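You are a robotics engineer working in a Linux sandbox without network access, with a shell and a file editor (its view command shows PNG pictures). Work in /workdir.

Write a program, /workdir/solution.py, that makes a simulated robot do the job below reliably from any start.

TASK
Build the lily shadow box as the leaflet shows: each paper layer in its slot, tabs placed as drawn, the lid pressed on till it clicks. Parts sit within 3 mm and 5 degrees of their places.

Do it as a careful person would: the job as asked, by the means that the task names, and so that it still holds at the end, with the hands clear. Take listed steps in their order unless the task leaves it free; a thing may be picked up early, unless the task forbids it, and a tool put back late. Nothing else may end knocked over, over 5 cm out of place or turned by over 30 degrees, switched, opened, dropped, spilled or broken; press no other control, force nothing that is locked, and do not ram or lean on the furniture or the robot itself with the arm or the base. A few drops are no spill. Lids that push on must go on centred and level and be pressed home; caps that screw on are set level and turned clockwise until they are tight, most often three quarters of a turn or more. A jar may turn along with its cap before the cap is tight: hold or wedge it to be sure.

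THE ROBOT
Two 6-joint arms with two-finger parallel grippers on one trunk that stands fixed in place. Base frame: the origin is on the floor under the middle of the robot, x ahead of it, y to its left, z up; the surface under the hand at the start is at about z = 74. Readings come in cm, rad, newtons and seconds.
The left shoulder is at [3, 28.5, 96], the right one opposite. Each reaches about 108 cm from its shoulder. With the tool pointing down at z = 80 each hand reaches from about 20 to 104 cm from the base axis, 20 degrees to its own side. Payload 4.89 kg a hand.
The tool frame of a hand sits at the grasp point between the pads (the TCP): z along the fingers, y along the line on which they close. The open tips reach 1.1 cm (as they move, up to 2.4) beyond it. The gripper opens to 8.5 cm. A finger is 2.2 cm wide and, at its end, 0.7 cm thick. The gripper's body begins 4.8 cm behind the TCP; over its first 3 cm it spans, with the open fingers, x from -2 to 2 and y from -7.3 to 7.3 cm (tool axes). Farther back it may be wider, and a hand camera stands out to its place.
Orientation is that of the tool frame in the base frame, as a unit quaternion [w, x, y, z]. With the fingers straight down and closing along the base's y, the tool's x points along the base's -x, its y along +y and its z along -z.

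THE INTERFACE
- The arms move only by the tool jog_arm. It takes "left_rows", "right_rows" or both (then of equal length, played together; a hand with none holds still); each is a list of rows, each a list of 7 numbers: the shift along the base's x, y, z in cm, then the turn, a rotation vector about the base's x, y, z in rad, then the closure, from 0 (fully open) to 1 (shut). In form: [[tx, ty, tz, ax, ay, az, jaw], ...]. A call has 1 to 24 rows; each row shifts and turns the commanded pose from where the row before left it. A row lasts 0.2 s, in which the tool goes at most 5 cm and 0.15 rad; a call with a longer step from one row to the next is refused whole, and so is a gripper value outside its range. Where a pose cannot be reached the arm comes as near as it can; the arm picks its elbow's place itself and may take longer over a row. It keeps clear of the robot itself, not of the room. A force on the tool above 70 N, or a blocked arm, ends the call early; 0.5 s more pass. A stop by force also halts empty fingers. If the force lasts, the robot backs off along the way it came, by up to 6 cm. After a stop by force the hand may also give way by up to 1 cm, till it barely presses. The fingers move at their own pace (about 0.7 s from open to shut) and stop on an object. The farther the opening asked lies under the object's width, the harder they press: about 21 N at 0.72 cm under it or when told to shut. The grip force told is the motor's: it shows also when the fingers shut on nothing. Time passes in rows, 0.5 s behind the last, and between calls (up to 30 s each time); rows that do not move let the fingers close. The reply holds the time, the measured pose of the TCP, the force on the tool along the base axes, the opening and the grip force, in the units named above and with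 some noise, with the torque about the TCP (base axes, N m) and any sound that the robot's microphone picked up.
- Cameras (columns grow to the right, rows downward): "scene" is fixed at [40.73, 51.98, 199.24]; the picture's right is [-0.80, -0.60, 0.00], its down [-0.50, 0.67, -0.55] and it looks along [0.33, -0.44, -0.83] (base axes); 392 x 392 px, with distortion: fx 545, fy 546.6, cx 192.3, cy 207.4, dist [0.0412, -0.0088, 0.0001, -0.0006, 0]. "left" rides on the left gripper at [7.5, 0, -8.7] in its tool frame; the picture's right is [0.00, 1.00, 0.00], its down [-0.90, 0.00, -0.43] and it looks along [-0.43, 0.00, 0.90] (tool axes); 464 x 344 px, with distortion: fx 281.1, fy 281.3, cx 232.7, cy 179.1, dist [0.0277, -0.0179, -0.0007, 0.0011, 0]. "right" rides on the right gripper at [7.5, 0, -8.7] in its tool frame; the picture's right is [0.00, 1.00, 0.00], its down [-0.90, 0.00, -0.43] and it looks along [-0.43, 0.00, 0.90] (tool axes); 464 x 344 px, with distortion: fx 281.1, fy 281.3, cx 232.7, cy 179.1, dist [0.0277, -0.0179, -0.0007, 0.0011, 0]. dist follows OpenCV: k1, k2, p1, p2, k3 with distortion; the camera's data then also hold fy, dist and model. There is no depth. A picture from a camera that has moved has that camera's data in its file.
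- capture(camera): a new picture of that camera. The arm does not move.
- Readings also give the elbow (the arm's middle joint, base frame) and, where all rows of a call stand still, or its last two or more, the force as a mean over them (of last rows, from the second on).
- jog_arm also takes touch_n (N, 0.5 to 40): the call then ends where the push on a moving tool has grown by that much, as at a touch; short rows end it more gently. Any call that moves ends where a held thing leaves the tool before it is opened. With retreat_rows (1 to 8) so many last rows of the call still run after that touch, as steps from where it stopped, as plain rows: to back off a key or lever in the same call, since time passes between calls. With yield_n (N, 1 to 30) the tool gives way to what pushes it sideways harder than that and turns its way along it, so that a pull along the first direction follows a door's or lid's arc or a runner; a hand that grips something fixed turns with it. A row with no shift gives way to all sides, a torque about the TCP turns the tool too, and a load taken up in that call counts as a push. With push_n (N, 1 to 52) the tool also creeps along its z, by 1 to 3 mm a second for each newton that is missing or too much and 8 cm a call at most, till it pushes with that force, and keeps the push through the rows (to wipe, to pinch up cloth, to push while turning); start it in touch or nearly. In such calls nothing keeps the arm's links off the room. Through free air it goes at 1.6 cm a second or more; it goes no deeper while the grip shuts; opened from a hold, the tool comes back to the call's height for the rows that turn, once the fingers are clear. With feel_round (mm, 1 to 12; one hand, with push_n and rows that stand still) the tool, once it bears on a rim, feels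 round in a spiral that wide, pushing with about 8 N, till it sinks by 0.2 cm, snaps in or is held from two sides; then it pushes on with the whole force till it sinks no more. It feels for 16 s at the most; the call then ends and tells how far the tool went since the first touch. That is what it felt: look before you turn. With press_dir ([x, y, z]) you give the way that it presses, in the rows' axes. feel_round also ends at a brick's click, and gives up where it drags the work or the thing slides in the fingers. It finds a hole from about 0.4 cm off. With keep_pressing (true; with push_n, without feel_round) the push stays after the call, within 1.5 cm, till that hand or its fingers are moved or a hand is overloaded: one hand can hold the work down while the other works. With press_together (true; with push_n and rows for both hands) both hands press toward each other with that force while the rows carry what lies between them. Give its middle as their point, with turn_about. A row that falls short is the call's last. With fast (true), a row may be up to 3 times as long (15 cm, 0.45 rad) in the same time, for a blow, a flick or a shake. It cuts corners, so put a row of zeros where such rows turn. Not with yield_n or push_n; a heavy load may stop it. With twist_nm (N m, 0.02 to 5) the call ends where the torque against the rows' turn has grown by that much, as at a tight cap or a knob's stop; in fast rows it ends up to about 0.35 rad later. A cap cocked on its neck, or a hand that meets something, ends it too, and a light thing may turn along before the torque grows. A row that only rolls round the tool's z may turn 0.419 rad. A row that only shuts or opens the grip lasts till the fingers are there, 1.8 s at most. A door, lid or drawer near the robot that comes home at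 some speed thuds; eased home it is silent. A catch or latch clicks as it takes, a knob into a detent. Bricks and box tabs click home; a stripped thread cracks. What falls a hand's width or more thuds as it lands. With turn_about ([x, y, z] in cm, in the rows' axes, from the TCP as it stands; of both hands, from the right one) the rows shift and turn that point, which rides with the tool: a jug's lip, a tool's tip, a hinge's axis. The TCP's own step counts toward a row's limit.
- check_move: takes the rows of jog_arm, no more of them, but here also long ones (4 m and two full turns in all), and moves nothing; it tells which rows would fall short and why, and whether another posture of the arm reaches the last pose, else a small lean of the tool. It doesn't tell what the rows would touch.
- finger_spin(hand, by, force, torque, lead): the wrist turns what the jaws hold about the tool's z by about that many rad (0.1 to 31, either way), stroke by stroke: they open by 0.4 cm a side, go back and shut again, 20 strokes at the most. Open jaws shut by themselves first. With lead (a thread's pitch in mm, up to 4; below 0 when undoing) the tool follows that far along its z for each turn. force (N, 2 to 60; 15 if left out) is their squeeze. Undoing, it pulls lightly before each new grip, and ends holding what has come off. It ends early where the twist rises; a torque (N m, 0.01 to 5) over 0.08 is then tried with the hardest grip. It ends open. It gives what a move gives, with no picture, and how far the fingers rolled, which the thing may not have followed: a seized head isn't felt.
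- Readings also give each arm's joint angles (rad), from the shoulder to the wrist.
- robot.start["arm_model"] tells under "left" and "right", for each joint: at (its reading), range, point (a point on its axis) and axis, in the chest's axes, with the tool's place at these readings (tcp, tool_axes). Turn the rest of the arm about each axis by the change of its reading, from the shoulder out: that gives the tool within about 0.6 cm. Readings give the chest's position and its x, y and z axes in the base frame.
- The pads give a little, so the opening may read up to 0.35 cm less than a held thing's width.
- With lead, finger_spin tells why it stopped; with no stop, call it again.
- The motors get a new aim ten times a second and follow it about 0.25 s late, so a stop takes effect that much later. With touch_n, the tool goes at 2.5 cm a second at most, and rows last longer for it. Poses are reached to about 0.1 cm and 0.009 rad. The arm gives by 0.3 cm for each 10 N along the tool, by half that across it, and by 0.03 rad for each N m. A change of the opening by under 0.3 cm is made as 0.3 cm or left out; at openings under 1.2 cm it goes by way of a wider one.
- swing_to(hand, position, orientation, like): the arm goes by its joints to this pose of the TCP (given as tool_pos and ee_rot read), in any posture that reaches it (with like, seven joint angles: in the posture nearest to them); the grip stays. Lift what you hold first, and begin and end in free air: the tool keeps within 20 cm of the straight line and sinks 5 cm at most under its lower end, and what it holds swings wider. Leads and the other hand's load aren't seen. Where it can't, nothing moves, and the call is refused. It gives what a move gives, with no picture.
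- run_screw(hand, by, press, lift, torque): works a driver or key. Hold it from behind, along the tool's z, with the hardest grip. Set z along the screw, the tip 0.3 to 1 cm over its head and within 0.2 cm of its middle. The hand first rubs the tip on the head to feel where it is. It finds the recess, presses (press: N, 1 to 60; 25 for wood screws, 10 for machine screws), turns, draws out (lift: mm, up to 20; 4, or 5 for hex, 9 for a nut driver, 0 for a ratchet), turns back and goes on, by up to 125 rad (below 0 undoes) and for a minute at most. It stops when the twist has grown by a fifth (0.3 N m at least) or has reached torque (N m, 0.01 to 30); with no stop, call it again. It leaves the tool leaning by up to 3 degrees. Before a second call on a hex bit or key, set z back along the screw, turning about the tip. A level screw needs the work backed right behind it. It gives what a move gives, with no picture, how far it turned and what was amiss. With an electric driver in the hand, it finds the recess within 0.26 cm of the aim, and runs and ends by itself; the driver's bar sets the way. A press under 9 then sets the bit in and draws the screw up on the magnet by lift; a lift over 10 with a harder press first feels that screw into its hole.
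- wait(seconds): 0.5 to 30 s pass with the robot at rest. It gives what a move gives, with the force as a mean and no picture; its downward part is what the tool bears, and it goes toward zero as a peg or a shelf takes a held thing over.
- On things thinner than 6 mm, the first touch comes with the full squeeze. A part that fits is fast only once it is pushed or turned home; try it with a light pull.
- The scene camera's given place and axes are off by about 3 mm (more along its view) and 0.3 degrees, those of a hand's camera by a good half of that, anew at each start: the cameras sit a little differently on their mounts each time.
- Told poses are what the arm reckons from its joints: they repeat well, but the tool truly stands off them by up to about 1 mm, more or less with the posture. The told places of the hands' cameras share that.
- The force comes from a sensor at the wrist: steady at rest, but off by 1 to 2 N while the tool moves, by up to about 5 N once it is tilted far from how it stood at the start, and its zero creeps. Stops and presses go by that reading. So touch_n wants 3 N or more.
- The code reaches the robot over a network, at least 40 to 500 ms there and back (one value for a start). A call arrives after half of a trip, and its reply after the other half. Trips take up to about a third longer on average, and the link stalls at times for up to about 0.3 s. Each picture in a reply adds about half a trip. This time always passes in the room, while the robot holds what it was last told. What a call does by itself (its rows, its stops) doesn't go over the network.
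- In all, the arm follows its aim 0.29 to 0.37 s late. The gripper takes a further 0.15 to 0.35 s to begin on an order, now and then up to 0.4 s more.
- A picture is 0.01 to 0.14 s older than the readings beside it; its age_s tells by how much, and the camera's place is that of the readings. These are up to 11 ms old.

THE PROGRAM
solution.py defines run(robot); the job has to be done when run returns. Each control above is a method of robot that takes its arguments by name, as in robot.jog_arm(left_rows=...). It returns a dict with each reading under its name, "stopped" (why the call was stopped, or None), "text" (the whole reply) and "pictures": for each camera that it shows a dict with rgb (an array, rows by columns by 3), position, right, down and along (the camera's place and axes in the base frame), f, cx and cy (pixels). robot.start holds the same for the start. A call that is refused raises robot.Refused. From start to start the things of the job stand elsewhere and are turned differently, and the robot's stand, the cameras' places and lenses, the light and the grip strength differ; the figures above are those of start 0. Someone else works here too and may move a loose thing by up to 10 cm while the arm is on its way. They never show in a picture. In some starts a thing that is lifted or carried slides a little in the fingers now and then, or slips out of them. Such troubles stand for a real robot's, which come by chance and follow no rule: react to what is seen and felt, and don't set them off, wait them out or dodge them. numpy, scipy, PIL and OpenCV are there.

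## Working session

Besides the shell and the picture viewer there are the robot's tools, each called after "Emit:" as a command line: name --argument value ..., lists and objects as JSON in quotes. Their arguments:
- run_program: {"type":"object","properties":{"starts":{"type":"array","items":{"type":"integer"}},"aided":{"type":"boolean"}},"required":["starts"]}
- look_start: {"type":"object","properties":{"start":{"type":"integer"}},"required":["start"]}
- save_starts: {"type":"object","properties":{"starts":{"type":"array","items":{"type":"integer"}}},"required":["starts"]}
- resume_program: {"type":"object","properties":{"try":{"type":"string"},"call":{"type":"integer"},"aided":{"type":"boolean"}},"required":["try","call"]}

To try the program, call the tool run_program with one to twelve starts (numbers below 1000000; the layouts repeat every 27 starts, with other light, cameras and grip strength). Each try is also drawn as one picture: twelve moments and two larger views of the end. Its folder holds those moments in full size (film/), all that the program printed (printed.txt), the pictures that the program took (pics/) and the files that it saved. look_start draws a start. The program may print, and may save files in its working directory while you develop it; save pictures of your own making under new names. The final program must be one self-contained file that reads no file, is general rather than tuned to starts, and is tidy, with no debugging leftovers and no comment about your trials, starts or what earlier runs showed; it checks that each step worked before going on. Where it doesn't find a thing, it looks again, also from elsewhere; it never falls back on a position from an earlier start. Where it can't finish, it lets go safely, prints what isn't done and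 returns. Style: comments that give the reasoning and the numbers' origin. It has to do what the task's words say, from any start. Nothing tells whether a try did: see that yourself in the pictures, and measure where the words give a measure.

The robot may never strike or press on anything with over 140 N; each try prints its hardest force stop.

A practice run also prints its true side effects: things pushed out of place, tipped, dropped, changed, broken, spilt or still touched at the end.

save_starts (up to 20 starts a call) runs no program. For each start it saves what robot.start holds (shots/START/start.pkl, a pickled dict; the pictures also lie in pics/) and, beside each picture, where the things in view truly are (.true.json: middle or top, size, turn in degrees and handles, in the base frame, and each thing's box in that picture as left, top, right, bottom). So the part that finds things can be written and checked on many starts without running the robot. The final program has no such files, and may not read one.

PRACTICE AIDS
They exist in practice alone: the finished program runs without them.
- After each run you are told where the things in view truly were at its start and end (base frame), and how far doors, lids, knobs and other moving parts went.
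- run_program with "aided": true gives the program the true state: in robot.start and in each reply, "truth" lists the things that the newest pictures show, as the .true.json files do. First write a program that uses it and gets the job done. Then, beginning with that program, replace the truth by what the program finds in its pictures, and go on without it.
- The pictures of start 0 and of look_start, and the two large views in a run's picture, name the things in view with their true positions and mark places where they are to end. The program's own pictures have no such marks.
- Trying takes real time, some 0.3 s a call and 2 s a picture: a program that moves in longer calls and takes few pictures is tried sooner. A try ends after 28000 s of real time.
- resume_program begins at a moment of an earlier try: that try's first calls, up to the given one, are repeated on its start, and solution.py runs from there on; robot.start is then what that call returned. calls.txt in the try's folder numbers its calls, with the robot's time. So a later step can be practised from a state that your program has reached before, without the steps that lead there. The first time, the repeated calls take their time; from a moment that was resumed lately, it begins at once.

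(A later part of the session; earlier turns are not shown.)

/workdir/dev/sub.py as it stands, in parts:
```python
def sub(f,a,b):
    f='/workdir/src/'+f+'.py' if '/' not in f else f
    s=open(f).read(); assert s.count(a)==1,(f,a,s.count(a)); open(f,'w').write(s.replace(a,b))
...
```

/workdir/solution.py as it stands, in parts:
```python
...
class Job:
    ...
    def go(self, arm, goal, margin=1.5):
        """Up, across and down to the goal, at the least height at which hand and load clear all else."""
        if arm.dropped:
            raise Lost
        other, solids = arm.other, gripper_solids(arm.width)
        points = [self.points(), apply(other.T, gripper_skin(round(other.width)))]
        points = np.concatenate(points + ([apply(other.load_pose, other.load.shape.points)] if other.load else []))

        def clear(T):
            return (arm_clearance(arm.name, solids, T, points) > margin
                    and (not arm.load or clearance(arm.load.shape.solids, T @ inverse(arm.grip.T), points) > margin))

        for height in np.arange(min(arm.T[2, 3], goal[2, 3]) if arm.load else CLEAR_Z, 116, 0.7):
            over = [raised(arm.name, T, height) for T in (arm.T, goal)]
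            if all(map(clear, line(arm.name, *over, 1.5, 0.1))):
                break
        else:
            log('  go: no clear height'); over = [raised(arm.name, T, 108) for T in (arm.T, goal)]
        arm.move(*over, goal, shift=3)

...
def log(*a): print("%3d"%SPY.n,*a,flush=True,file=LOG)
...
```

```bash
cd /workdir; cat src/30_vision.py; cat dev/hook.py dev/drop2.py dev/rp.py
```

```text
# ----------------------------------------------------------------------------------------------
# Seeing: a coarse search by colour, then a fit of the parts' edges in one or more pictures.
# ----------------------------------------------------------------------------------------------
# How far things may be off a guess, along and about x, y and z:
ON_TABLE = (0.6, 0.6, 0.05, 0, 0, 0.05)             # a thing that stands on the table,
ANYHOW = (0.6, 0.6, 0.6, 0.1, 0.1, 0.1)             # one that has fallen,
NEARLY = (0.2, 0.2, 0.2, 0.015, 0.015, 0.015)       # one that was fitted before,
IN_RACK = (0.25, 0.05, 0.4, 0.03, 0.02, 0)          # a layer that leans in its rail,
IN_HAND = (0.5, 0, 0.3, 0, 0.08, 0)                 # a thing that lies flat between the pads (tool axes),
MOUNT = (0.2, 0.2, 0.4, 0.004, 0.004, 0.004)        # a camera on its mount,
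SWAY = (0.07, 0.07, 0.07, 0.0007, 0.0007, 0.0007)   # and the arm under it, in one picture.
TAB_SHOWS = 0.22    # see tab_shows
FOUND, SURE = 0.55, 0.75    # supports: a part in full view has 0.75 or more, one that is partly covered less


class Guess:
    """A pose to be fitted, with how far it may be off (0: not at all) along and about the axes
    of a pivot, which is the pose itself unless another is given."""

    def __init__(self, T, spread=(0,) * 6, pivot=None):
        self.place(T, spread, pivot)

    def place(self, T, spread=(0,) * 6, pivot=None):
        self.prior = T if pivot is None else pivot
        self.offset, self.spread, self.change = inverse(self.prior) @ T, np.array(spread, float), np.zeros(6)

    @property
    def pivot(self):
        return self.prior @ pose(self.change[:3], self.change[3:])

    @property
    def T(self):
        return self.pivot @ self.offset


class Body(Guess):
    """A part at a guessed pose. After a fit, support is the share of its edges in view that were
    found where the pose puts them, and seen is the length of those in pixels."""

    def __init__(self, shape, T, spread=(0,) * 6, pivot=None):
        super().__init__(T, spread, pivot)
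        self.shape, self.support, self.seen = shape, 0.0, 0.0

    @property
    def points(self):
        return apply(self.T, self.shape.points)

    @property
    def middle(self):
        return apply(self.T, self.shape.middle)


class Camera:
    """How a camera sits off its told place, and the colour in which it last showed the table."""

    def __init__(self):
        self.mount, self.table_tint = Guess(np.eye(4)), None


def gripper_solids(width):
    """Hull of a gripper in its tool frame: the two pads, finger links, knuckles, body, camera."""
    tip, solids = tip_reach(width), []
    for half, thick, back in ((1.1, 0.7, 0), (1.5, 2.0, 1.8), (1.3, 4.0, 4.3)):
        for sign in (1, -1):
            corners = [-half, sign * width / 2, tip - 7.5], [half, sign * (width / 2 + thick), tip - back]
            solids.append(np.sort(corners, axis=0))
    return np.array(solids + [cuboid((2.0, 5.3 + width / 4), (-6.3, -4.8)), cuboid((2.0, 6.4 + width / 9), (-10.3, -6.3)),
                              cuboid((4.0, 4.0), (-30, -7.8)), ((2.0, -3.0, -12.0), (10.0, 3.0, -7.5))])


def tip_reach(width):
    """How far the finger tips stand beyond the TCP: 2.4 cm shut, 1.1 cm open, on an arc between."""
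    return 2.4 - 1.3 * (width / 8.5) ** 2.5


def hidden(points, eye, T, solids):
    """Which of the points are hidden from the eye by cuboids given in the frame T."""
    back = inverse(T)
    points = apply(back, points)
    rays = apply(back, eye) - points + 1e-9
    out = np.zeros(len(points), bool)
    for low, high in solids:
        a, b = (low - points) / rays, (high - points) / rays
        enter, leave = np.minimum(a, b).max(axis=1), np.maximum(a, b).min(axis=1)
        out |= (enter < leave) & (leave > 0) & (enter < 1)
    return out


def sample(image, uv):
    uv = np.asarray(uv, np.float32)
    return cv2.remap(image, uv[..., 0], uv[..., 1], cv2.INTER_CUBIC, borderMode=cv2.BORDER_REPLICATE)


class View:
    """A picture, its camera, and the grippers ([(tool pose, opening)]) that may be in the way."""

    def __init__(self, picture, camera, grippers):
        self.told = frame(picture["position"], np.array(picture["right"]), picture["along"])
        self.mount = camera.mount
        self.sway = Guess(np.eye(4), SWAY)
        self.focal = np.array([picture["f"], picture.get("fy", picture["f"])])
        self.centre = np.array([picture["cx"], picture["cy"]])
        self.distortion = picture.get("dist", np.zeros(5))
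        self.blockers = [(T, gripper_solids(width)[:-1] + [[-0.2], [0.2]]) for T, width in grippers]
        rgb = np.asarray(picture["rgb"], np.float32) + 2
        self.size = np.array(rgb.shape[1::-1])
        red, blue, green = camera.table_tint = self.table_tint(rgb, camera.table_tint)
        self.image = rgb / np.exp(5 * green + np.array([red, 0, blue], np.float32)).astype(np.float32)
        self.glare = rgb.max(axis=-1) > 248
        self.features = {}

    @property
    def T(self):
        return self.told @ self.mount.T @ self.sway.T

    def project(self, points):
        """Pixels of base-frame points, and which of them lie in the picture."""
        p = apply(inverse(self.T), points)
        depth = np.maximum(p[..., 2], 0.1)
        x, y = np.clip(p[..., 0] / depth, -1.5, 1.5), np.clip(p[..., 1] / depth, -1.5, 1.5)
        k1, k2, p1, p2, k3 = self.distortion
        r2 = x * x + y * y
        radial = 1 + r2 * (k1 + r2 * (k2 + r2 * k3))
        uv = self.centre + self.focal * np.stack([x * radial + 2 * p1 * x * y + p2 * (r2 + 2 * x * x),
                                                  y * radial + p1 * (r2 + 2 * y * y) + 2 * p2 * x * y], -1)
        return uv, (p[..., 2] > 2) & ((uv > 2) & (uv < self.size - 3)).all(axis=-1)

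    def sees(self, points, bodies=()):
        """Which points lie in the picture and behind neither a gripper nor one of the bodies."""
        ok = self.project(points)[1]
        eye = self.T[:3, 3]
        for T, solids in self.blockers:
            ok[ok] = ~hidden(points[ok], eye, T, solids)
        for body in bodies:
            behind = np.flatnonzero(ok)[hidden(points[ok], eye, body.T, body.shape.solids)]
            if len(behind):
                ok[behind] = ~hidden(points[behind], eye, body.T, body.shape.pieces)
        return ok

    def table_tint(self, rgb, last):
        """The commonest colour where the table top is in the picture, as log(red / green),
        log(blue / green) and a fifth of log(green). A camera keeps its colour cast, so after its
        first picture, which shows mostly bare table, only colours near the last one count."""
        points = all_of(np.arange(64, 100, 0.7), np.arange(-55, 55, 0.7), [TABLE_Z])
        uv, inside = self.project(points)
        uv = np.round(uv[inside]).astype(int)
        pixels = cv2.GaussianBlur(rgb, (0, 0), 1)
        logs = np.log(pixels[uv[:, 1], uv[:, 0]] if len(uv) > 200 else pixels[::8, ::8].reshape(-1, 3))
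        tints = np.column_stack([logs[:, 0] - logs[:, 1], logs[:, 2] - logs[:, 1], 0.2 * logs[:, 1]])
        if last is not None:
            tints = tints[(np.abs(tints - last) < (0.06, 0.06, 0.12)).all(axis=1)]
            if len(tints) < 30:
                return last
        tries = tints[::len(tints) // 100 + 1]
        for _ in range(4):
            weights = np.exp(-((tints - tries[:, None]) ** 2).sum(axis=2) / (2 * 0.03 ** 2))
            tries = weights @ tints / weights.sum(axis=1, keepdims=True)
        return tries[weights.sum(axis=1).argmax()]

    def feature(self, name):
        """An image that is high where the picture is light, warm, cold, or of one of the COLOURS."""
        if not self.features:
            r, g, b = np.moveaxis(cv2.GaussianBlur(self.image, (0, 0), 0.6), -1, 0)
            warm = 3 * (r - b) / (r + b)
            self.features = {"light": np.minimum((g + b) / 2, 1.8), "warm": warm, "cold": -warm}
            tint = np.stack([np.log(r / g), np.log(b / g), np.log(g)], -1)
            odds = {}
            for colour, (rg, bg, level) in COLOURS.items():
                # Strong colours fade with blur and glare, so they get a wider range than pale ones.
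                spread = 0.06 + 0.22 * np.hypot(rg + 0.07, bg - 0.07)
                off = (tint - [rg, bg, np.log(level)]) / [spread, spread, 0.35]
                odds[colour] = np.exp(-0.5 * (off ** 2).sum(axis=-1))
            total = sum(odds.values()) + 0.02
            self.features.update({colour: (o / total).astype(np.float32) for colour, o in odds.items()})
            self.features["glare"] = self.features["white"] * self.glare
            # Overexposed, cream looks white. In the shade the table's light makes it warmer as it gets darker.
            off = np.linalg.norm(tint[..., :2] - (-0.035, -0.075) - tint[..., 2:] * (-0.1, 0.13), axis=-1) / 0.035
            shaded = (np.exp(-0.5 * off ** 2) * (g > 1)).astype(np.float32)
            self.features["cream"] = np.maximum(self.features["cream"] + self.features["glare"], shaded)
            self.features["paper"] = sum(self.features[colour] for colour in TABS)
        return self.features[name]

    def shows(self, colour, whites):
        """An image that is 1 where the colour is the likeliest one. Glare on the white bodies isn't cream."""
        image = self.feature(colour)
        if colour == "cream":
            known = np.zeros_like(image)
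            for body in whites:
                cv2.fillConvexPoly(known, cv2.convexHull(self.project(body.points)[0].astype(np.int32)), 1)
            image = image - self.feature("glare") * cv2.dilate(known, np.ones((5, 5)))
        return np.clip(3 * image - 0.9, 0, 1)


def over_table(points, table):
    front, right, left = table
    return (points[..., 0] > front) & (points[..., 1] > right) & (points[..., 1] < left)


def search(shape, views, base, half, angles, count=1, apart=2, cell=0.5):
    """Slide the shape's marks over the xy plane of `base` (+-half) and turn them about its z.
    Returns the best distinct places as [(score, pose)]."""
    margin = int(max(np.hypot(*p[:2]) for p, _, _ in shape.marks) / cell) + 2
    nx, ny = (int(h / cell) for h in half)
    xs, ys = (np.arange(-n - margin, n + margin + 1) * cell for n in (nx, ny))
    plane = np.stack([*np.meshgrid(xs, ys, indexing="ij"), np.zeros((len(xs), len(ys)))], -1)
    maps = {}
    for z in {p[2] for p, _, _ in shape.marks}:
        points = apply(base, plane + z * Z)
        looks = [(v, v.project(points)[0], v.sees(points.reshape(-1, 3)).reshape(plane.shape[:2])) for v in views]
        seen = sum(ok.astype(np.float32) for _, _, ok in looks)
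        for colour in {c for p, c, _ in shape.marks if p[2] == z}:
            # Out of sight counts as plain table.
            plain = float(colour in ("light", "table"))
            total = sum((sample(v.feature(colour), uv) - plain) * ok for v, uv, ok in looks)
            maps[z, colour] = total / np.maximum(seen, 1)
    scores = np.zeros((len(angles), 2 * nx + 1, 2 * ny + 1), np.float32)
    for score, angle in zip(scores, angles):
        turn = pose(turn=angle * Z)[:2, :2]
        for p, colour, weight in shape.marks:
            i, j = margin + np.round(turn @ p[:2] / cell).astype(int)
            score += weight * maps[p[2], colour][i:i + 2 * nx + 1, j:j + 2 * ny + 1]
    found, apart = [], int(apart / cell)
    for _ in range(count):
        k, i, j = np.unravel_index(scores.argmax(), scores.shape)
        found.append((float(scores[k, i, j]), base @ pose(((i - nx) * cell, (j - ny) * cell, 0), angles[k] * Z)))
        scores[:, max(i - apart, 0):i + apart + 1, max(j - apart, 0):j + apart + 1] = -9
    return found


def search_space(shape, views, middle, half, scenery, whites, table, guesses, count=8, cell=0.5):
    """Poses for a part that may lie anyhow within +-half of a point. Each cell of that space is
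    rated by how many of the views that see it show the part's colour there; the marks are then
    moved through the cells from many random beginnings. Returns the best poses, and the guesses,
    as [(score, pose)]."""
    axes = [np.arange(m - h, m + h, cell) for m, h in zip(middle, half)] + [TABLE_Z + np.arange(-0.8, 29, cell)]
    cells, size = all_of(*axes), np.array([len(axis) for axis in axes])
    marks, colours, weights = map(np.array, zip(*shape.marks))
    ratings = {colour: np.zeros(len(cells), np.float32) for colour in dict.fromkeys(colours)}
    looks = [(uv.astype(np.float32).reshape(size[0], -1, 2), inside) for uv, inside in (v.project(cells) for v in views)]
    for colour, rating in ratings.items():
        shows = np.array([sample(v.shows(colour, whites), uv).ravel() * inside for v, (uv, inside) in zip(views, looks)])
        some = (shows.sum(axis=0) > 0.25 * np.sum([inside for _, inside in looks], axis=0)) & (cells[:, 2] > TABLE_Z - 0.5)
        seen = np.array([v.sees(cells[some], scenery) for v in views])
        rating[some] = ((shows[:, some] * seen).sum(axis=0) / np.maximum(seen.sum(axis=0) + 0.5, 2.5)) ** 2
    first = np.array([list(ratings).index(colour) for colour in colours]) * len(cells)
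    own = marks[weights > 0]
    centre, rng = own.mean(axis=0), np.random.default_rng(0)
    corners = np.concatenate([all_of(*np.transpose(solid)) for solid in shape.solids]) - centre

    def rate(turns, places, blur):
        """Scores of these poses of the marks' centre, after lifting them out of the table."""
        places[:, 2] = np.maximum(places[:, 2], TABLE_Z - (turns[:, 2] @ corners.T).min(axis=1))
        spots = (marks - centre) @ turns.transpose(0, 2, 1) + places[:, None]
        index = np.clip(np.rint((spots - cells[0]) / cell).astype(int), 0, size - 1)
        return blurred[blur][first + index @ (size[1] * size[2], size[2], 1)] @ weights * over_table(places, table)

    def climb(turns, places, blur, stride):
        scores = rate(turns, places, blur)
        for stride in np.geomspace(stride, stride / 4, 80):
            new = (Rotation.from_rotvec(rng.normal(0, stride / 8, places.shape)).as_matrix() @ turns,
                   places + rng.normal(0, stride, places.shape))
            new_scores = rate(*new, blur)
            better = new_scores > scores
            turns[better], places[better], scores[better] = new[0][better], new[1][better], new_scores[better]
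        return turns, places, scores

    def best(turns, places, scores, count, apart):
        """So many distinct poses at one spot, and half as many elsewhere, as a spot may only look right."""
        chosen = []
        for k in np.argsort(-scores):
            away = np.linalg.norm(places[chosen] - places[k], axis=1)
            unlike = away + 7 * np.abs(turns[chosen] - turns[k]).max(axis=(1, 2))
            if len(chosen) < 1.5 * count and (away < 12).sum() < count and (unlike > apart).all():
                chosen.append(k)
        return turns[chosen], places[chosen], scores[chosen]

    blurred = {blur: np.concatenate([gaussian_filter(r.reshape(size), blur / cell).ravel() for r in ratings.values()])
< truncated lines 278-319 >
    lines = [uv[:, None] + offsets[:, None] * normal[:, None] + s * tangent[:, None] for s in (-1.2, 0, 1.2)]
    if reach > 2:       # far from the answer, only an edge of the right kind will do
        profile = np.zeros(lines[0].shape[:2])
        for cue in set(cues):
            profile[cues == cue] = np.mean([sample(view.feature(cue), line[cues == cue]) for line in lines], axis=0)
        slope = profile[:, :-2] - profile[:, 2:]
    else:               # near it, the plain colour change places the edge without bias
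        profile = np.mean([sample(view.image, line) for line in lines], axis=0)
        slope = np.linalg.norm(profile[:, :-2] - profile[:, 2:], axis=-1)
    offsets = offsets[2:-2]
    before, middle, after = slope[:, :-2], slope[:, 1:-1], slope[:, 2:]
    peaks = np.where((middle >= before) & (middle > after), middle, 0) * np.exp(-(offsets / reach) ** 2 / 2)
    best = np.arange(len(points)), peaks.argmax(axis=1)
    before, middle, after = before[best], middle[best], after[best]
    offset = offsets[best[1]] + np.clip(0.25 * (after - before) / (2 * middle - before - after + 1e-9), -0.5, 0.5)
    weight = np.clip((peaks[best] - 0.025) / 0.1, 0, 1)     # camera grain gives slopes up to about 0.025
    return points, normal, offset, weight, np.minimum(length, 5)


def fit(views, bodies, scenery=(), reaches=(8, 6, 4, 3, 2, 1.5, 1.5)):
    """Move the bodies and cameras, as far as their spreads allow, till the bodies' edges lie on
    the pictures' (robust Gauss-Newton). The scenery only hides things."""
    guesses = list({id(g): g for g in [*bodies, *(v.mount for v in views), *(v.sway for v in views)]}.values())
    column = {id(g): slice(6 * k, 6 * k + 6) for k, g in enumerate(guesses)}
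    stiffness = np.concatenate([1 / np.maximum(g.spread, 1e-7) ** 2 for g in guesses])
    for reach in reaches:
        rows, offsets, weights, lengths, owners = [], [], [], [], []
        for view, (index, body) in itertools.product(views, enumerate(bodies)):
            others = [b for b in [*bodies, *scenery] if b is not body]
            points, normal, offset, weight, length = find_edges(view, body, others, reach)
            seen, own = apply(inverse(view.T), points), apply(inverse(body.pivot), points)
            # How the edge moves along its normal in the picture as the point moves before the camera.
            pull = np.column_stack([normal, -(normal * seen[:, :2]).sum(axis=1) / seen[:, 2]])
            pull *= view.focal[0] / seen[:, 2:]
            own_pull = pull @ view.T[:3, :3].T @ body.pivot[:3, :3]
            row = np.zeros((len(points), len(stiffness)))
            row[:, column[id(body)]] = np.hstack([own_pull, np.cross(own, own_pull)])
            row[:, column[id(view.mount)]] = row[:, column[id(view.sway)]] = -np.hstack([pull, np.cross(seen, pull)])
            for table, values in zip((rows, offsets, weights, lengths, owners),
                                     (row, offset, weight, length, np.full(len(points), index))):
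                table.append(values)
        rows, offsets, weights, lengths, owners = map(np.concatenate, (rows, offsets, weights, lengths, owners))
        so_far, move = np.concatenate([g.change for g in guesses]), np.zeros(len(stiffness))
        for scale in np.geomspace(reach, 0.25 * reach, 5):
            trust = weights * lengths / (1 + ((offsets - rows @ move) / scale) ** 2) ** 2
            move = np.linalg.solve((rows.T * trust) @ rows + np.diag(stiffness),
                                   rows.T @ (trust * offsets) - stiffness * so_far)
        for g in guesses:
            g.change = g.change + move[column[id(g)]]
    hits = (np.abs(offsets - rows @ move) < 0.7) * np.minimum(2 * weights, 1) * lengths
    for index, body in enumerate(bodies):
        body.seen = hits[owners == index].sum()
        body.support = body.seen / max(lengths[owners == index].sum(), 1)


def sideways_support(shape, T, views, scenery):
    """A layer's frame is nearly square, so it may pass for one at T when it is turned by a quarter."""
    centre = pose((0, -(LAYER_HEIGHT + TAB_HEIGHT) / 2, 0))
    bodies = [Body(shape, T @ centre @ pose(turn=turn * Z) @ inverse(centre), (0.6, 0.6, 0.1, 0, 0, 0.05), T @ centre)
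              for turn in (np.pi / 2, -np.pi / 2)]
    for body in bodies:
        fit(views, [body], scenery)
    return max(body.support for body in bodies)


def tab_shows(name, T, views, scenery):
    """How clearly the views agree on the layer's colour at the tab of a layer at T, and not just above it.
    That is 0.3 or more where the layer is there, 0.2 at most if it is a slot off, raised or turned round."""

    def colour_at(heights):
        points = apply(T, all_of(TABS[name] + np.array([-0.7, 0, 0.7]), heights, [0]))
        shares = [sample(v.feature(name), v.project(points)[0][None]).mean() for v in views if v.sees(points, scenery).all()]
        return np.quantile(shares, 0.25) ** 2 if len(shares) > 1 else 0

    return colour_at((-1.1, -0.5)) - colour_at((0.8, 1.3))


def window_in_front(views, box, scenery):
    """Above 0 if the window is on the side of the box that its pose calls the front. Across the
    window's border the colour changes by 0.3 of the table's or more, on the back wall by 0.1 at most."""
    border = [((sign * WINDOW_HALF, z), (-sign, 0)) for sign in (1, -1) for z in np.linspace(2.6, 10.2, 10)]
    border += [((x, WINDOW_BOTTOM), (0, 1)) for x in np.linspace(-5, 5, 12)]
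    spots, inward = np.moveaxis(np.array(border), 1, 0)
    vote = 0.0
    for view, sign, y in itertools.product(views, (1, -1), (BOX_HALF[1] + 0.05, BOX_INNER[1] - 0.05)):
        pair = [apply(box.T, np.insert(spots + d * inward, 1, -sign * y, axis=1)) for d in (0.45, -0.4)]
        inside, outside = (sample(view.image, view.project(points)[0][None])[0] for points in pair)
        seen = view.sees(pair[0], [box, *scenery]) & view.sees(pair[1], [box, *scenery])
        vote += sign * (np.minimum(np.linalg.norm(inside - outside, axis=1), 0.4) - 0.2)[seen].sum()
    return vote


def table_edges(views):
    """The x of the table's front edge and the y of its right and left edges: the lines along which
    the colour changes most steadily. An edge that doesn't show counts as at the end of the view."""

    def edge(across, along, axes):
        points = all_of(across, along, [TABLE_Z])[:, axes].reshape(len(across), len(along), 3)
        change, seen = np.zeros((2, len(across) - 4))
        for view in views:
            colours = sample(view.image, view.project(points)[0])
            ok = view.sees(points.reshape(-1, 3)).reshape(points.shape[:2])
            ok = ok[4:] & ok[:-4]
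            change += (np.minimum(np.linalg.norm(colours[4:] - colours[:-4], axis=-1), 0.2) * ok).sum(axis=1)
            seen += ok.sum(axis=1)
        change = change / np.maximum(seen, 15)
        best = np.argmax(change > 0.9 * change.max()) if change.max() > 0.12 else np.flatnonzero(seen >= 15)[-1]
        return across[best + 2]

    # Each is looked for from the table outward.
    front = edge(np.arange(72, 48, -0.5), np.arange(-50, 50, 1.0), [0, 1, 2])
    return front, *(edge(sign * np.arange(52, 75, 0.5), front + np.arange(2, 25, 0.5), [1, 0, 2]) for sign in (-1, 1))
# ---- development hooks (not part of the final program) ----
import pickle,sys,traceback,os
np.set_printoptions(precision=2, suppress=True, linewidth=200)
SPY=None
LOG=open("log.txt","w") if os.getcwd()!="/workdir" else None
def log(*a): print("%3d"%SPY.n,*a,flush=True,file=LOG)
class Spy:
    def __init__(s,r): s.r=r; s.start=r.start; s.Refused=r.Refused; s.shots=[]; s.last=r.start; s.truth=r.start.get('truth'); s.n=0; s.known={}; s.states=[]
    def __getattr__(s,k):
        f=getattr(s.r,k)
        def g(**a):
            r=f(**a); s.n+=1
            if k=='capture':
                s.truth=r.get('truth')
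                fr=sys._getframe(2); tag=fr.f_code.co_name+'<'+fr.f_back.f_code.co_name
                s.shots.append(dict(r['pictures'][a['camera']],cam=a['camera'],tag=tag,call=s.n,truth=r.get('truth'),read={k:v for k,v in s.last.items() if k not in('pictures','text','arm_model','truth')}))
                for t in s.truth or []:
                    n=t['name']
                    if 'rack' in n: n='rack '+('left' if t['centre'][1]>-3 else 'right')
                    o=s.known.get(n)
                    if o and (np.linalg.norm(np.subtract(o['centre'],t['centre']))>1 or abs(o['tilt']-t['tilt'])>5) and not(n.endswith('layer') and t['tilt']<4) and t['centre'][2]<89.5: log('      TRUTH',n,o['centre'],'->',t['centre'],t['yaw'],t['tilt'])
                    s.known[n]=t
            elif k!='check_move':
                s.last=r
                if r['stopped'] and 'as much as was asked' not in r['stopped']: log('   [stopped: %s]'%r['stopped'][:110])
                for l in r['text'].split('\n'):
                    if not l.startswith('stopped') and any(w in l for w in ('out of reach','sound','heard','clear of','click','thud','short')): log('   [%s]'%l[:200])
            return r
        return g
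    def save(s): pickle.dump(s.shots,open('shots.pkl','wb')); pickle.dump(s.states,open('states.pkl','wb'))
def trueT(t):
    c=np.array(t['centre']); T=pose(c,np.radians(t['yaw'])*Z)
    if 'layer' in t['name']: return T@pose((0,0,6.8))@UPRIGHT
    return T@pose((0,0,-t['size'][2]/2))
def _nm(self,b): return 'shadow box' if b is self.box else 'shadow box lid' if b is self.lid else 'rack '+b.hand
def _err(self,b):
    t=SPY.known.get(_nm(self,b))
    if not t: return ''
    d=place_of(b.T)-place_of(trueT(t)); d[2]=np.degrees(wrap(2*d[2])/2); return 'err %s'%d
def _off(self,p,T):
    t=SPY.known.get('shadow box lid' if p is self.lid else p.name.split()[0]+' paper layer')
    if not t: return ''
    tilt=np.degrees(np.arccos(np.clip(T[2,2 if p is self.lid else 1],-1,1)))
    return 'ERR %s tilt %.0f/%.0f'%(apply(T,p.shape.middle)-t['centre'],tilt,t['tilt'])
Job.nm=_nm; Job.err=_err; Job.off=_off
def _state(job):
    return dict(call=SPY.n,shots=len(SPY.shots),box=job.box.T,lid=job.lid.T,table=job.table,built=list(job.built),closed=job.closed,layer=job.layer and (job.layer.name,job.layer.T),
                racks=[(r.T,dict(r.layers),r.pulled.copy()) for r in job.racks],cams={n:(a.camera.mount.T,a.camera.table_tint,a.closure) for n,a in job.arms.items()})
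def _keep(name):
    f=getattr(Job,name)
    def g(self,*a,**k):
        SPY.states.append((name,_state(self))); return f(self,*a,**k)
    setattr(Job,name,g)
for _n in ('find_fallen','pick_up','build_in','close_lid'): _keep(_n)
_run=run
def run(robot):
    global SPY
    SPY=Spy(robot)
    try: _run(SPY)
    except Exception: traceback.print_exc(file=sys.stdout)
    finally: SPY.save()
# ---- practice harness: lets go of one part again and again on its way to the box, then ends the job ----
_jog=Arm.jog; _hob=Job.hold_over_box; _go=Job.go; _bi=Job.build_in; _ff=Job.find_fallen
DROP=dict(armed=False,rng=None,count=0)
def hob(self,arm,T):
    DROP['armed']=arm.load.name==TARGET and DROP['count']<MOST
    try: return _hob(self,arm,T)
    finally: DROP['armed']=False
def jog(self,rows,**o):
    D=DROP
    if D['rng'] is None: D['rng']=np.random.default_rng(int(abs(SPY.start['left_tool_pos'][0]*1e2+SPY.start['pictures']['left']['rgb'].sum()))+SEED)
    if D['armed'] and self.load and len(rows)>3:
        D['armed']=False; D['count']+=1
        rows=np.array(rows,float); way=np.cumsum(np.linalg.norm(rows[:,:3],axis=1))
        k=int(np.argmax(way>=way[-1]*min(D['rng'].uniform(.3,1.08),1)))+1
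        _jog(self,rows[:k],**o)
        self.closure=float(np.clip(1-(self.width+3)/8.5,0,1)); _jog(self,np.zeros((1,6))); self.closure=1.0
        load,self.load=self.load,None; _jog(self,np.zeros((1,6))); self.load=load
        log('TEST DROP',load.name,self.T[:3,3],'width',self.width)
        raise Lost
    return _jog(self,rows,**o)
def bi(self,name):
    _bi(self,name)
    if name==TARGET: raise Trouble('practice ends, drops %d'%DROP['count'])
Arm.jog=jog; Job.hold_over_box=hob; Job.build_in=bi
# offline replay helpers
import pickle,json,glob,sys,time,os
for f in sorted(glob.glob('/workdir/src/[1-9]*.py')): exec(open(f).read())
np.set_printoptions(precision=2, suppress=True, linewidth=200)
VERB=[False]
def log(*a):
    if VERB[0]: print(*a)
def qT(p,q):
    T=np.eye(4); T[:3,:3]=Rotation.from_quat([q[1],q[2],q[3],q[0]]).as_matrix(); T[:3,3]=p; return T
def grippers(r): return [(qT(r[h+'_tool_pos'],r[h+'_ee_rot']),r[h+'_grip_width']) for h in ('left','right')]
def trueT(t):
    c=np.array(t['centre']); T=pose(c,np.radians(t['yaw'])*Z)
    if 'layer' in t['name']: return T@pose((0,0,6.8))@UPRIGHT
    return T@pose((0,0,-t['size'][2]/2))
def load(run): return pickle.load(open(run+'/shots.pkl','rb')),pickle.load(open(run+'/states.pkl','rb'))
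class FakeRobot:
    Refused=RuntimeError
    def __init__(s,start): s.start=start
_parts={}
def part_of(name,T):
    if name not in _parts:
        n=name.split()[0]
        _parts[name]=Part('lid',lid_shape(),T,SEATS,lid_grips()) if n=='lid' else Part(name,LAYERS[n],T,[in_box(n)],layer_grips(n))
    _parts[name].place(T,ON_TABLE); return _parts[name]
def restore(st,read,job=None):
    job=job or Job(FakeRobot(read))
    job.box=Body(box_shape(),st['box'],ON_TABLE); job.lid=part_of('lid',st['lid']); job.table=st['table']; job.built=list(st['built']); job.closed=st['closed']
    job.layer=st['layer'] and part_of(*st['layer'])
    job.racks=[]
    for T,l,p in st['racks']:
        r=Rack(T); r.layers=dict(l); r.pulled=p.copy(); job.racks.append(r)
    for n,(M,tint,c) in st['cams'].items():
        a=job.arms[n]; a.camera.mount=Guess(M); a.camera.table_tint=tint; a.closure=c
    return job
def view(job,s): return View(s,job.arms[s['cam']].camera,grippers(s['read']))
def truth(s,name):
    key='shadow box lid' if name=='lid' else 'shadow box' if name=='box' else name.split()[0]+' paper layer'
    return next((t for t in s['truth'] or [] if t['name']==key),None)
Job.nm=lambda s,b:''; Job.err=lambda s,b:''; Job.off=lambda s,p,T:apply(T,p.shape.middle)
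def draw(view,bodies,sc=2,reach=1.5,scenery=()):
    im=np.clip(view.image*np.array([160,140,120]),0,255).astype(np.uint8)[...,::-1]
    im=cv2.resize(im,None,fx=sc,fy=sc,interpolation=cv2.INTER_CUBIC)
    for b in bodies:
        P,n,o,w,l=find_edges(view,b,[x for x in [*bodies,*scenery] if x is not b],reach)
        if not len(P): continue
        uv=view.project(P)[0]
        for p,oo,ww in zip(uv,o,w):
            cv2.circle(im,tuple(np.round(((p+.5)*sc-.5)*16).astype(int)),20,(0,255,0) if abs(oo)<.7 and ww>.3 else (0,0,255),-1,cv2.LINE_AA,4)
    return im
def tile(ims,cols,out):
    H=max(i.shape[0] for i in ims);W=max(i.shape[1] for i in ims)
    o=np.zeros(((len(ims)+cols-1)//cols*H,cols*W,3),np.uint8)
    for k,i in enumerate(ims): o[k//cols*H:k//cols*H+i.shape[0],k%cols*W:k%cols*W+i.shape[1]]=i
    cv2.imwrite(out,o)
```

```bash
cd /workdir; cat dev/sub.py; python - <<'E'
exec(open('dev/sub.py').read())
sub('60_job',"""            log('  go: no clear height'); over = [raised""","""            log('  go: no clear height')
            over = [raised""")
E
cat > dev/final.py <<'E'
# builds the clean solution.py: the sources without the log lines
import glob,re,ast
src=''.join(open(f).read() for f in sorted(glob.glob('/workdir/src/[0-9]*.py')))
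out=''.join(l for l in src.splitlines(True) if not re.match(r'\s*log\(',l))
ast.parse(out); assert 'log(' not in out.replace('np.log(','').replace('log(red','').replace('log(blue','').replace('log(green','')
open('/workdir/solution.py','w').write(out)
print(len(out.splitlines()),'lines; longest',max(map(len,out.splitlines())))
E
python dev/final.py; ls src; cat dev/pics.py; cat runs/022_start11/log.txt | tail -40
```

```text
def sub(f,a,b):
    f='/workdir/src/'+f+'.py' if '/' not in f else f
    s=open(f).read(); assert s.count(a)==1,(f,a,s.count(a)); open(f,'w').write(s.replace(a,b))
def cut(f,a,b,new):
    f='/workdir/src/'+f+'.py' if '/' not in f else f
    s=open(f).read(); assert s.count(a)==1,(f,a,s.count(a)); i=s.index(a); j=s.index(b,i+1) if b else len(s); open(f,'w').write(s[:i]+new+s[j:])
2001 lines; longest 130
10_geometry.py
20_shapes.py
30_vision.py
40_arm.py
45_grips.py
50_plan.py
60_job.py
# pics.py out scale cols run:call,call ...
import sys,pickle,cv2,numpy as np
out,sc,cols=sys.argv[1],float(sys.argv[2]),int(sys.argv[3]); ims=[]
for a in sys.argv[4:]:
    run,calls=a.split(':'); S=pickle.load(open('/workdir/runs/'+run+'/shots.pkl','rb'))
    for c in calls.split(','):
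        s=min(S,key=lambda s:abs(s['call']-int(c)))
        i=cv2.resize(np.ascontiguousarray(s['rgb'][...,::-1]),None,fx=sc,fy=sc,interpolation=cv2.INTER_CUBIC if sc>=1 else cv2.INTER_AREA); cv2.putText(i,f"{run} {s['call']} {s['cam']} {s['tag']}",(2,12),0,0.4,(0,0,255),1); ims.append(i)
H,W=ims[0].shape[:2]; o=np.zeros(((len(ims)+cols-1)//cols*H,cols*W,3),np.uint8)
for k,i in enumerate(ims): o[k//cols*H:k//cols*H+H,k%cols*W:k%cols*W+W]=i
cv2.imwrite(out,o)
120      cand 0.36 sup 0.21 seen 207 overlap 0.0 False ERR [-5.28  5.43 22.01] tilt 79/112
120      cand 0.36 sup 0.12 seen 249 overlap 0.0 False ERR [-5.95  8.47 17.22] tilt 18/112
120      cand -0.00 sup 0.27 seen 856 overlap 0.0 True ERR [ 6.04 24.49  4.88] tilt 4/112
120      cand 0.00 sup 0.72 seen 1060 overlap 0.0 False ERR [ 9.99 35.52  3.64] tilt 0/112
120   fallen cream 0.91 sup 0.31 [ 61.66 -37.25  80.99] ERR [-2.64  2.85  4.49] tilt 84/112
131   find shadow box [70.17 -4.13 -1.57] moved 0.03 sup 0.94 seen 12819 err [-0.03  0.07 -0.1 ]
131   find rack right [ 75.56 -27.25  -2.03] moved 0.07 sup 0.96 seen 12575 err [-0.04  0.05 -0.42]
131   find rack left [75.14 18.67 -0.95] moved 0.03 sup 0.86 seen 6816 err [-0.16 -0.03  0.32]
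131   in slot? cream 0 0.05 sup 0.42 ERR [ 9.07 35.94  5.34] tilt 0/112
131      cand 0.61 sup 0.11 seen 365 overlap 0.0 True ERR [-4.12  1.77  2.45] tilt 76/112
131      cand 0.59 sup 0.11 seen 385 overlap 0.0 True ERR [-3.75  1.9  -0.95] tilt 84/112
131      cand 0.58 sup 0.33 seen 953 overlap 0.0 True ERR [-2.94  1.98  4.79] tilt 94/112
131      cand 0.58 sup 0.20 seen 675 overlap 0.0 True ERR [-2.7   2.57  0.1 ] tilt 104/112
131      cand 0.58 sup 0.24 seen 742 overlap 0.0 True ERR [-2.95  2.81  0.22] tilt 73/112
131      cand 0.57 sup 0.23 seen 600 overlap 0.0 True ERR [-2.79  3.01  3.94] tilt 24/112
131      cand 0.57 sup 0.14 seen 452 overlap 0.0 False ERR [-4.78  2.83 -0.07] tilt 82/112
131      cand 0.57 sup 0.21 seen 719 overlap 0.0 False ERR [-3.06  3.08  0.56] tilt 118/112
131      cand 0.45 sup 0.26 seen 248 overlap 0.0 False ERR [37.39 55.69  7.89] tilt 92/112
131      cand 0.44 sup 0.29 seen 250 overlap 0.0 False ERR [39.05 56.85  5.13] tilt 52/112
131      cand 0.43 sup 0.37 seen 209 overlap 0.0 False ERR [44.16 52.54  8.49] tilt 38/112
131      cand 0.40 sup 0.47 seen 314 overlap 0.0 False ERR [43.26 49.64  7.86] tilt 100/112
131      cand -0.00 sup 0.27 seen 1000 overlap 0.0 True ERR [ 6.03 24.47  4.85] tilt 4/112
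131      cand 0.00 sup 0.80 seen 860 overlap 0.0 False ERR [10.07 36.05  3.77] tilt 2/112
131   fallen cream 0.92 sup 0.33 [ 61.36 -38.12  81.29] ERR [-2.94  1.98  4.79] tilt 94/112
139   in slot? cream 0 0.05 sup 0.47 ERR [ 9.01 35.95  5.52] tilt 0/112
139      cand 0.62 sup 0.24 seen 957 overlap 0.0 False ERR [-3.13  3.05  0.29] tilt 64/112
139      cand 0.61 sup 0.13 seen 573 overlap 0.0 False ERR [-4.58  2.69 -0.6 ] tilt 85/112
139      cand 0.60 sup 0.14 seen 597 overlap 0.0 True ERR [-3.91  1.8  -1.26] tilt 94/112
139      cand 0.60 sup 0.26 seen 1031 overlap 0.0 True ERR [-2.08  2.03  0.8 ] tilt 120/112
139      cand 0.60 sup 0.20 seen 868 overlap 0.0 True ERR [-2.93  3.12  1.18] tilt 119/112
139      cand 0.59 sup 0.20 seen 856 overlap 0.0 True ERR [-3.7   4.03  1.78] tilt 59/112
139      cand 0.58 sup 0.20 seen 863 overlap 0.0 True ERR [-2.85  2.9   1.25] tilt 112/112
139      cand 0.58 sup 0.21 seen 938 overlap 0.0 True ERR [-3.86  4.01  1.89] tilt 69/112
139      cand 0.46 sup 0.35 seen 246 overlap 0.0 False ERR [39.15 56.62  8.11] tilt 54/112
139      cand 0.42 sup 0.36 seen 334 overlap 0.0 False ERR [36.82 55.53  8.02] tilt 144/112
139      cand 0.41 sup 0.31 seen 231 overlap 0.0 True ERR [45.88 53.7   4.91] tilt 34/112
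139      cand 0.39 sup 0.42 seen 292 overlap 0.0 False ERR [43.95 49.65  7.42] tilt 100/112
139      cand -0.00 sup 0.28 seen 1345 overlap 0.0 True ERR [ 6.05 24.51  4.86] tilt 4/112
139      cand 0.00 sup 0.76 seen 1847 overlap 0.0 False ERR [10.02 35.53  3.58] tilt 0/112
139   fallen cream 0.86 sup 0.26 [ 62.22 -38.07  77.3 ] ERR [-2.08  2.03  0.8 ] tilt 120/112
```

```bash
cd /workdir; grep -v "cand\|find " runs/022_start11/log.txt | tail -22; python dev/pics.py view/a.png 1 3 022_start11:124,126,131,133,135,139
```

```text
 19   lift [-0.01 -0.04  2.59] [-0.    0.01  0.  ] 1.39
 20   set down lid [ 72.5  -46.    80.29]
 27       TRUTH shadow box lid [73.0, -2.0, 76.9] -> [72.5, -46.0, 76.9] -30.0 0
 27 slide shadow box right 24 24 [88.09 -5.53 -1.66] [70.5  -4.   -1.57]
 42       TRUTH shadow box [88.1, -5.4, 80.4] -> [70.2, -4.2, 80.4] -90.0 0
 62 window vote 12.06218
 69 took cream 0 0.41
 74 TEST DROP cream [ 69.02 -18.78 104.95] width 0.0
 75 LOST cream [ 69.02 -18.78 104.95]
 83       TRUTH cream paper layer [67.8, -23.4, 81.6] -> [64.3, -40.1, 76.5] 48.0 112
 93   in slot? cream 5 0.01 sup 0.36 ERR [ 7.29 36.01  5.32] tilt 0/112
 93   fallen cream 0.59 sup 0.30 [ 66.98 -35.68  82.14] ERR [2.68 4.42 5.64] tilt 165/112
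101   in slot? cream 15 0.01 sup 0.43 ERR [ 2.7  35.98  5.23] tilt 0/112
101   fallen cream 0.76 sup 0.24 [ 61.01 -36.64  77.45] ERR [-3.29  3.46  0.95] tilt 61/112
112   in slot? cream 0 0.01 sup 0.39 ERR [ 9.03 35.94  5.36] tilt 0/112
112   fallen cream 0.80 sup 0.22 [ 60.91 -36.5   77.56] ERR [-3.39  3.6   1.06] tilt 61/112
120   in slot? cream 0 0.01 sup 0.44 ERR [ 9.03 35.9   5.37] tilt 0/112
120   fallen cream 0.91 sup 0.31 [ 61.66 -37.25  80.99] ERR [-2.64  2.85  4.49] tilt 84/112
131   in slot? cream 0 0.05 sup 0.42 ERR [ 9.07 35.94  5.34] tilt 0/112
131   fallen cream 0.92 sup 0.33 [ 61.36 -38.12  81.29] ERR [-2.94  1.98  4.79] tilt 94/112
139   in slot? cream 0 0.05 sup 0.47 ERR [ 9.01 35.95  5.52] tilt 0/112
139   fallen cream 0.86 sup 0.26 [ 62.22 -38.07  77.3 ] ERR [-2.08  2.03  0.8 ] tilt 120/112
```

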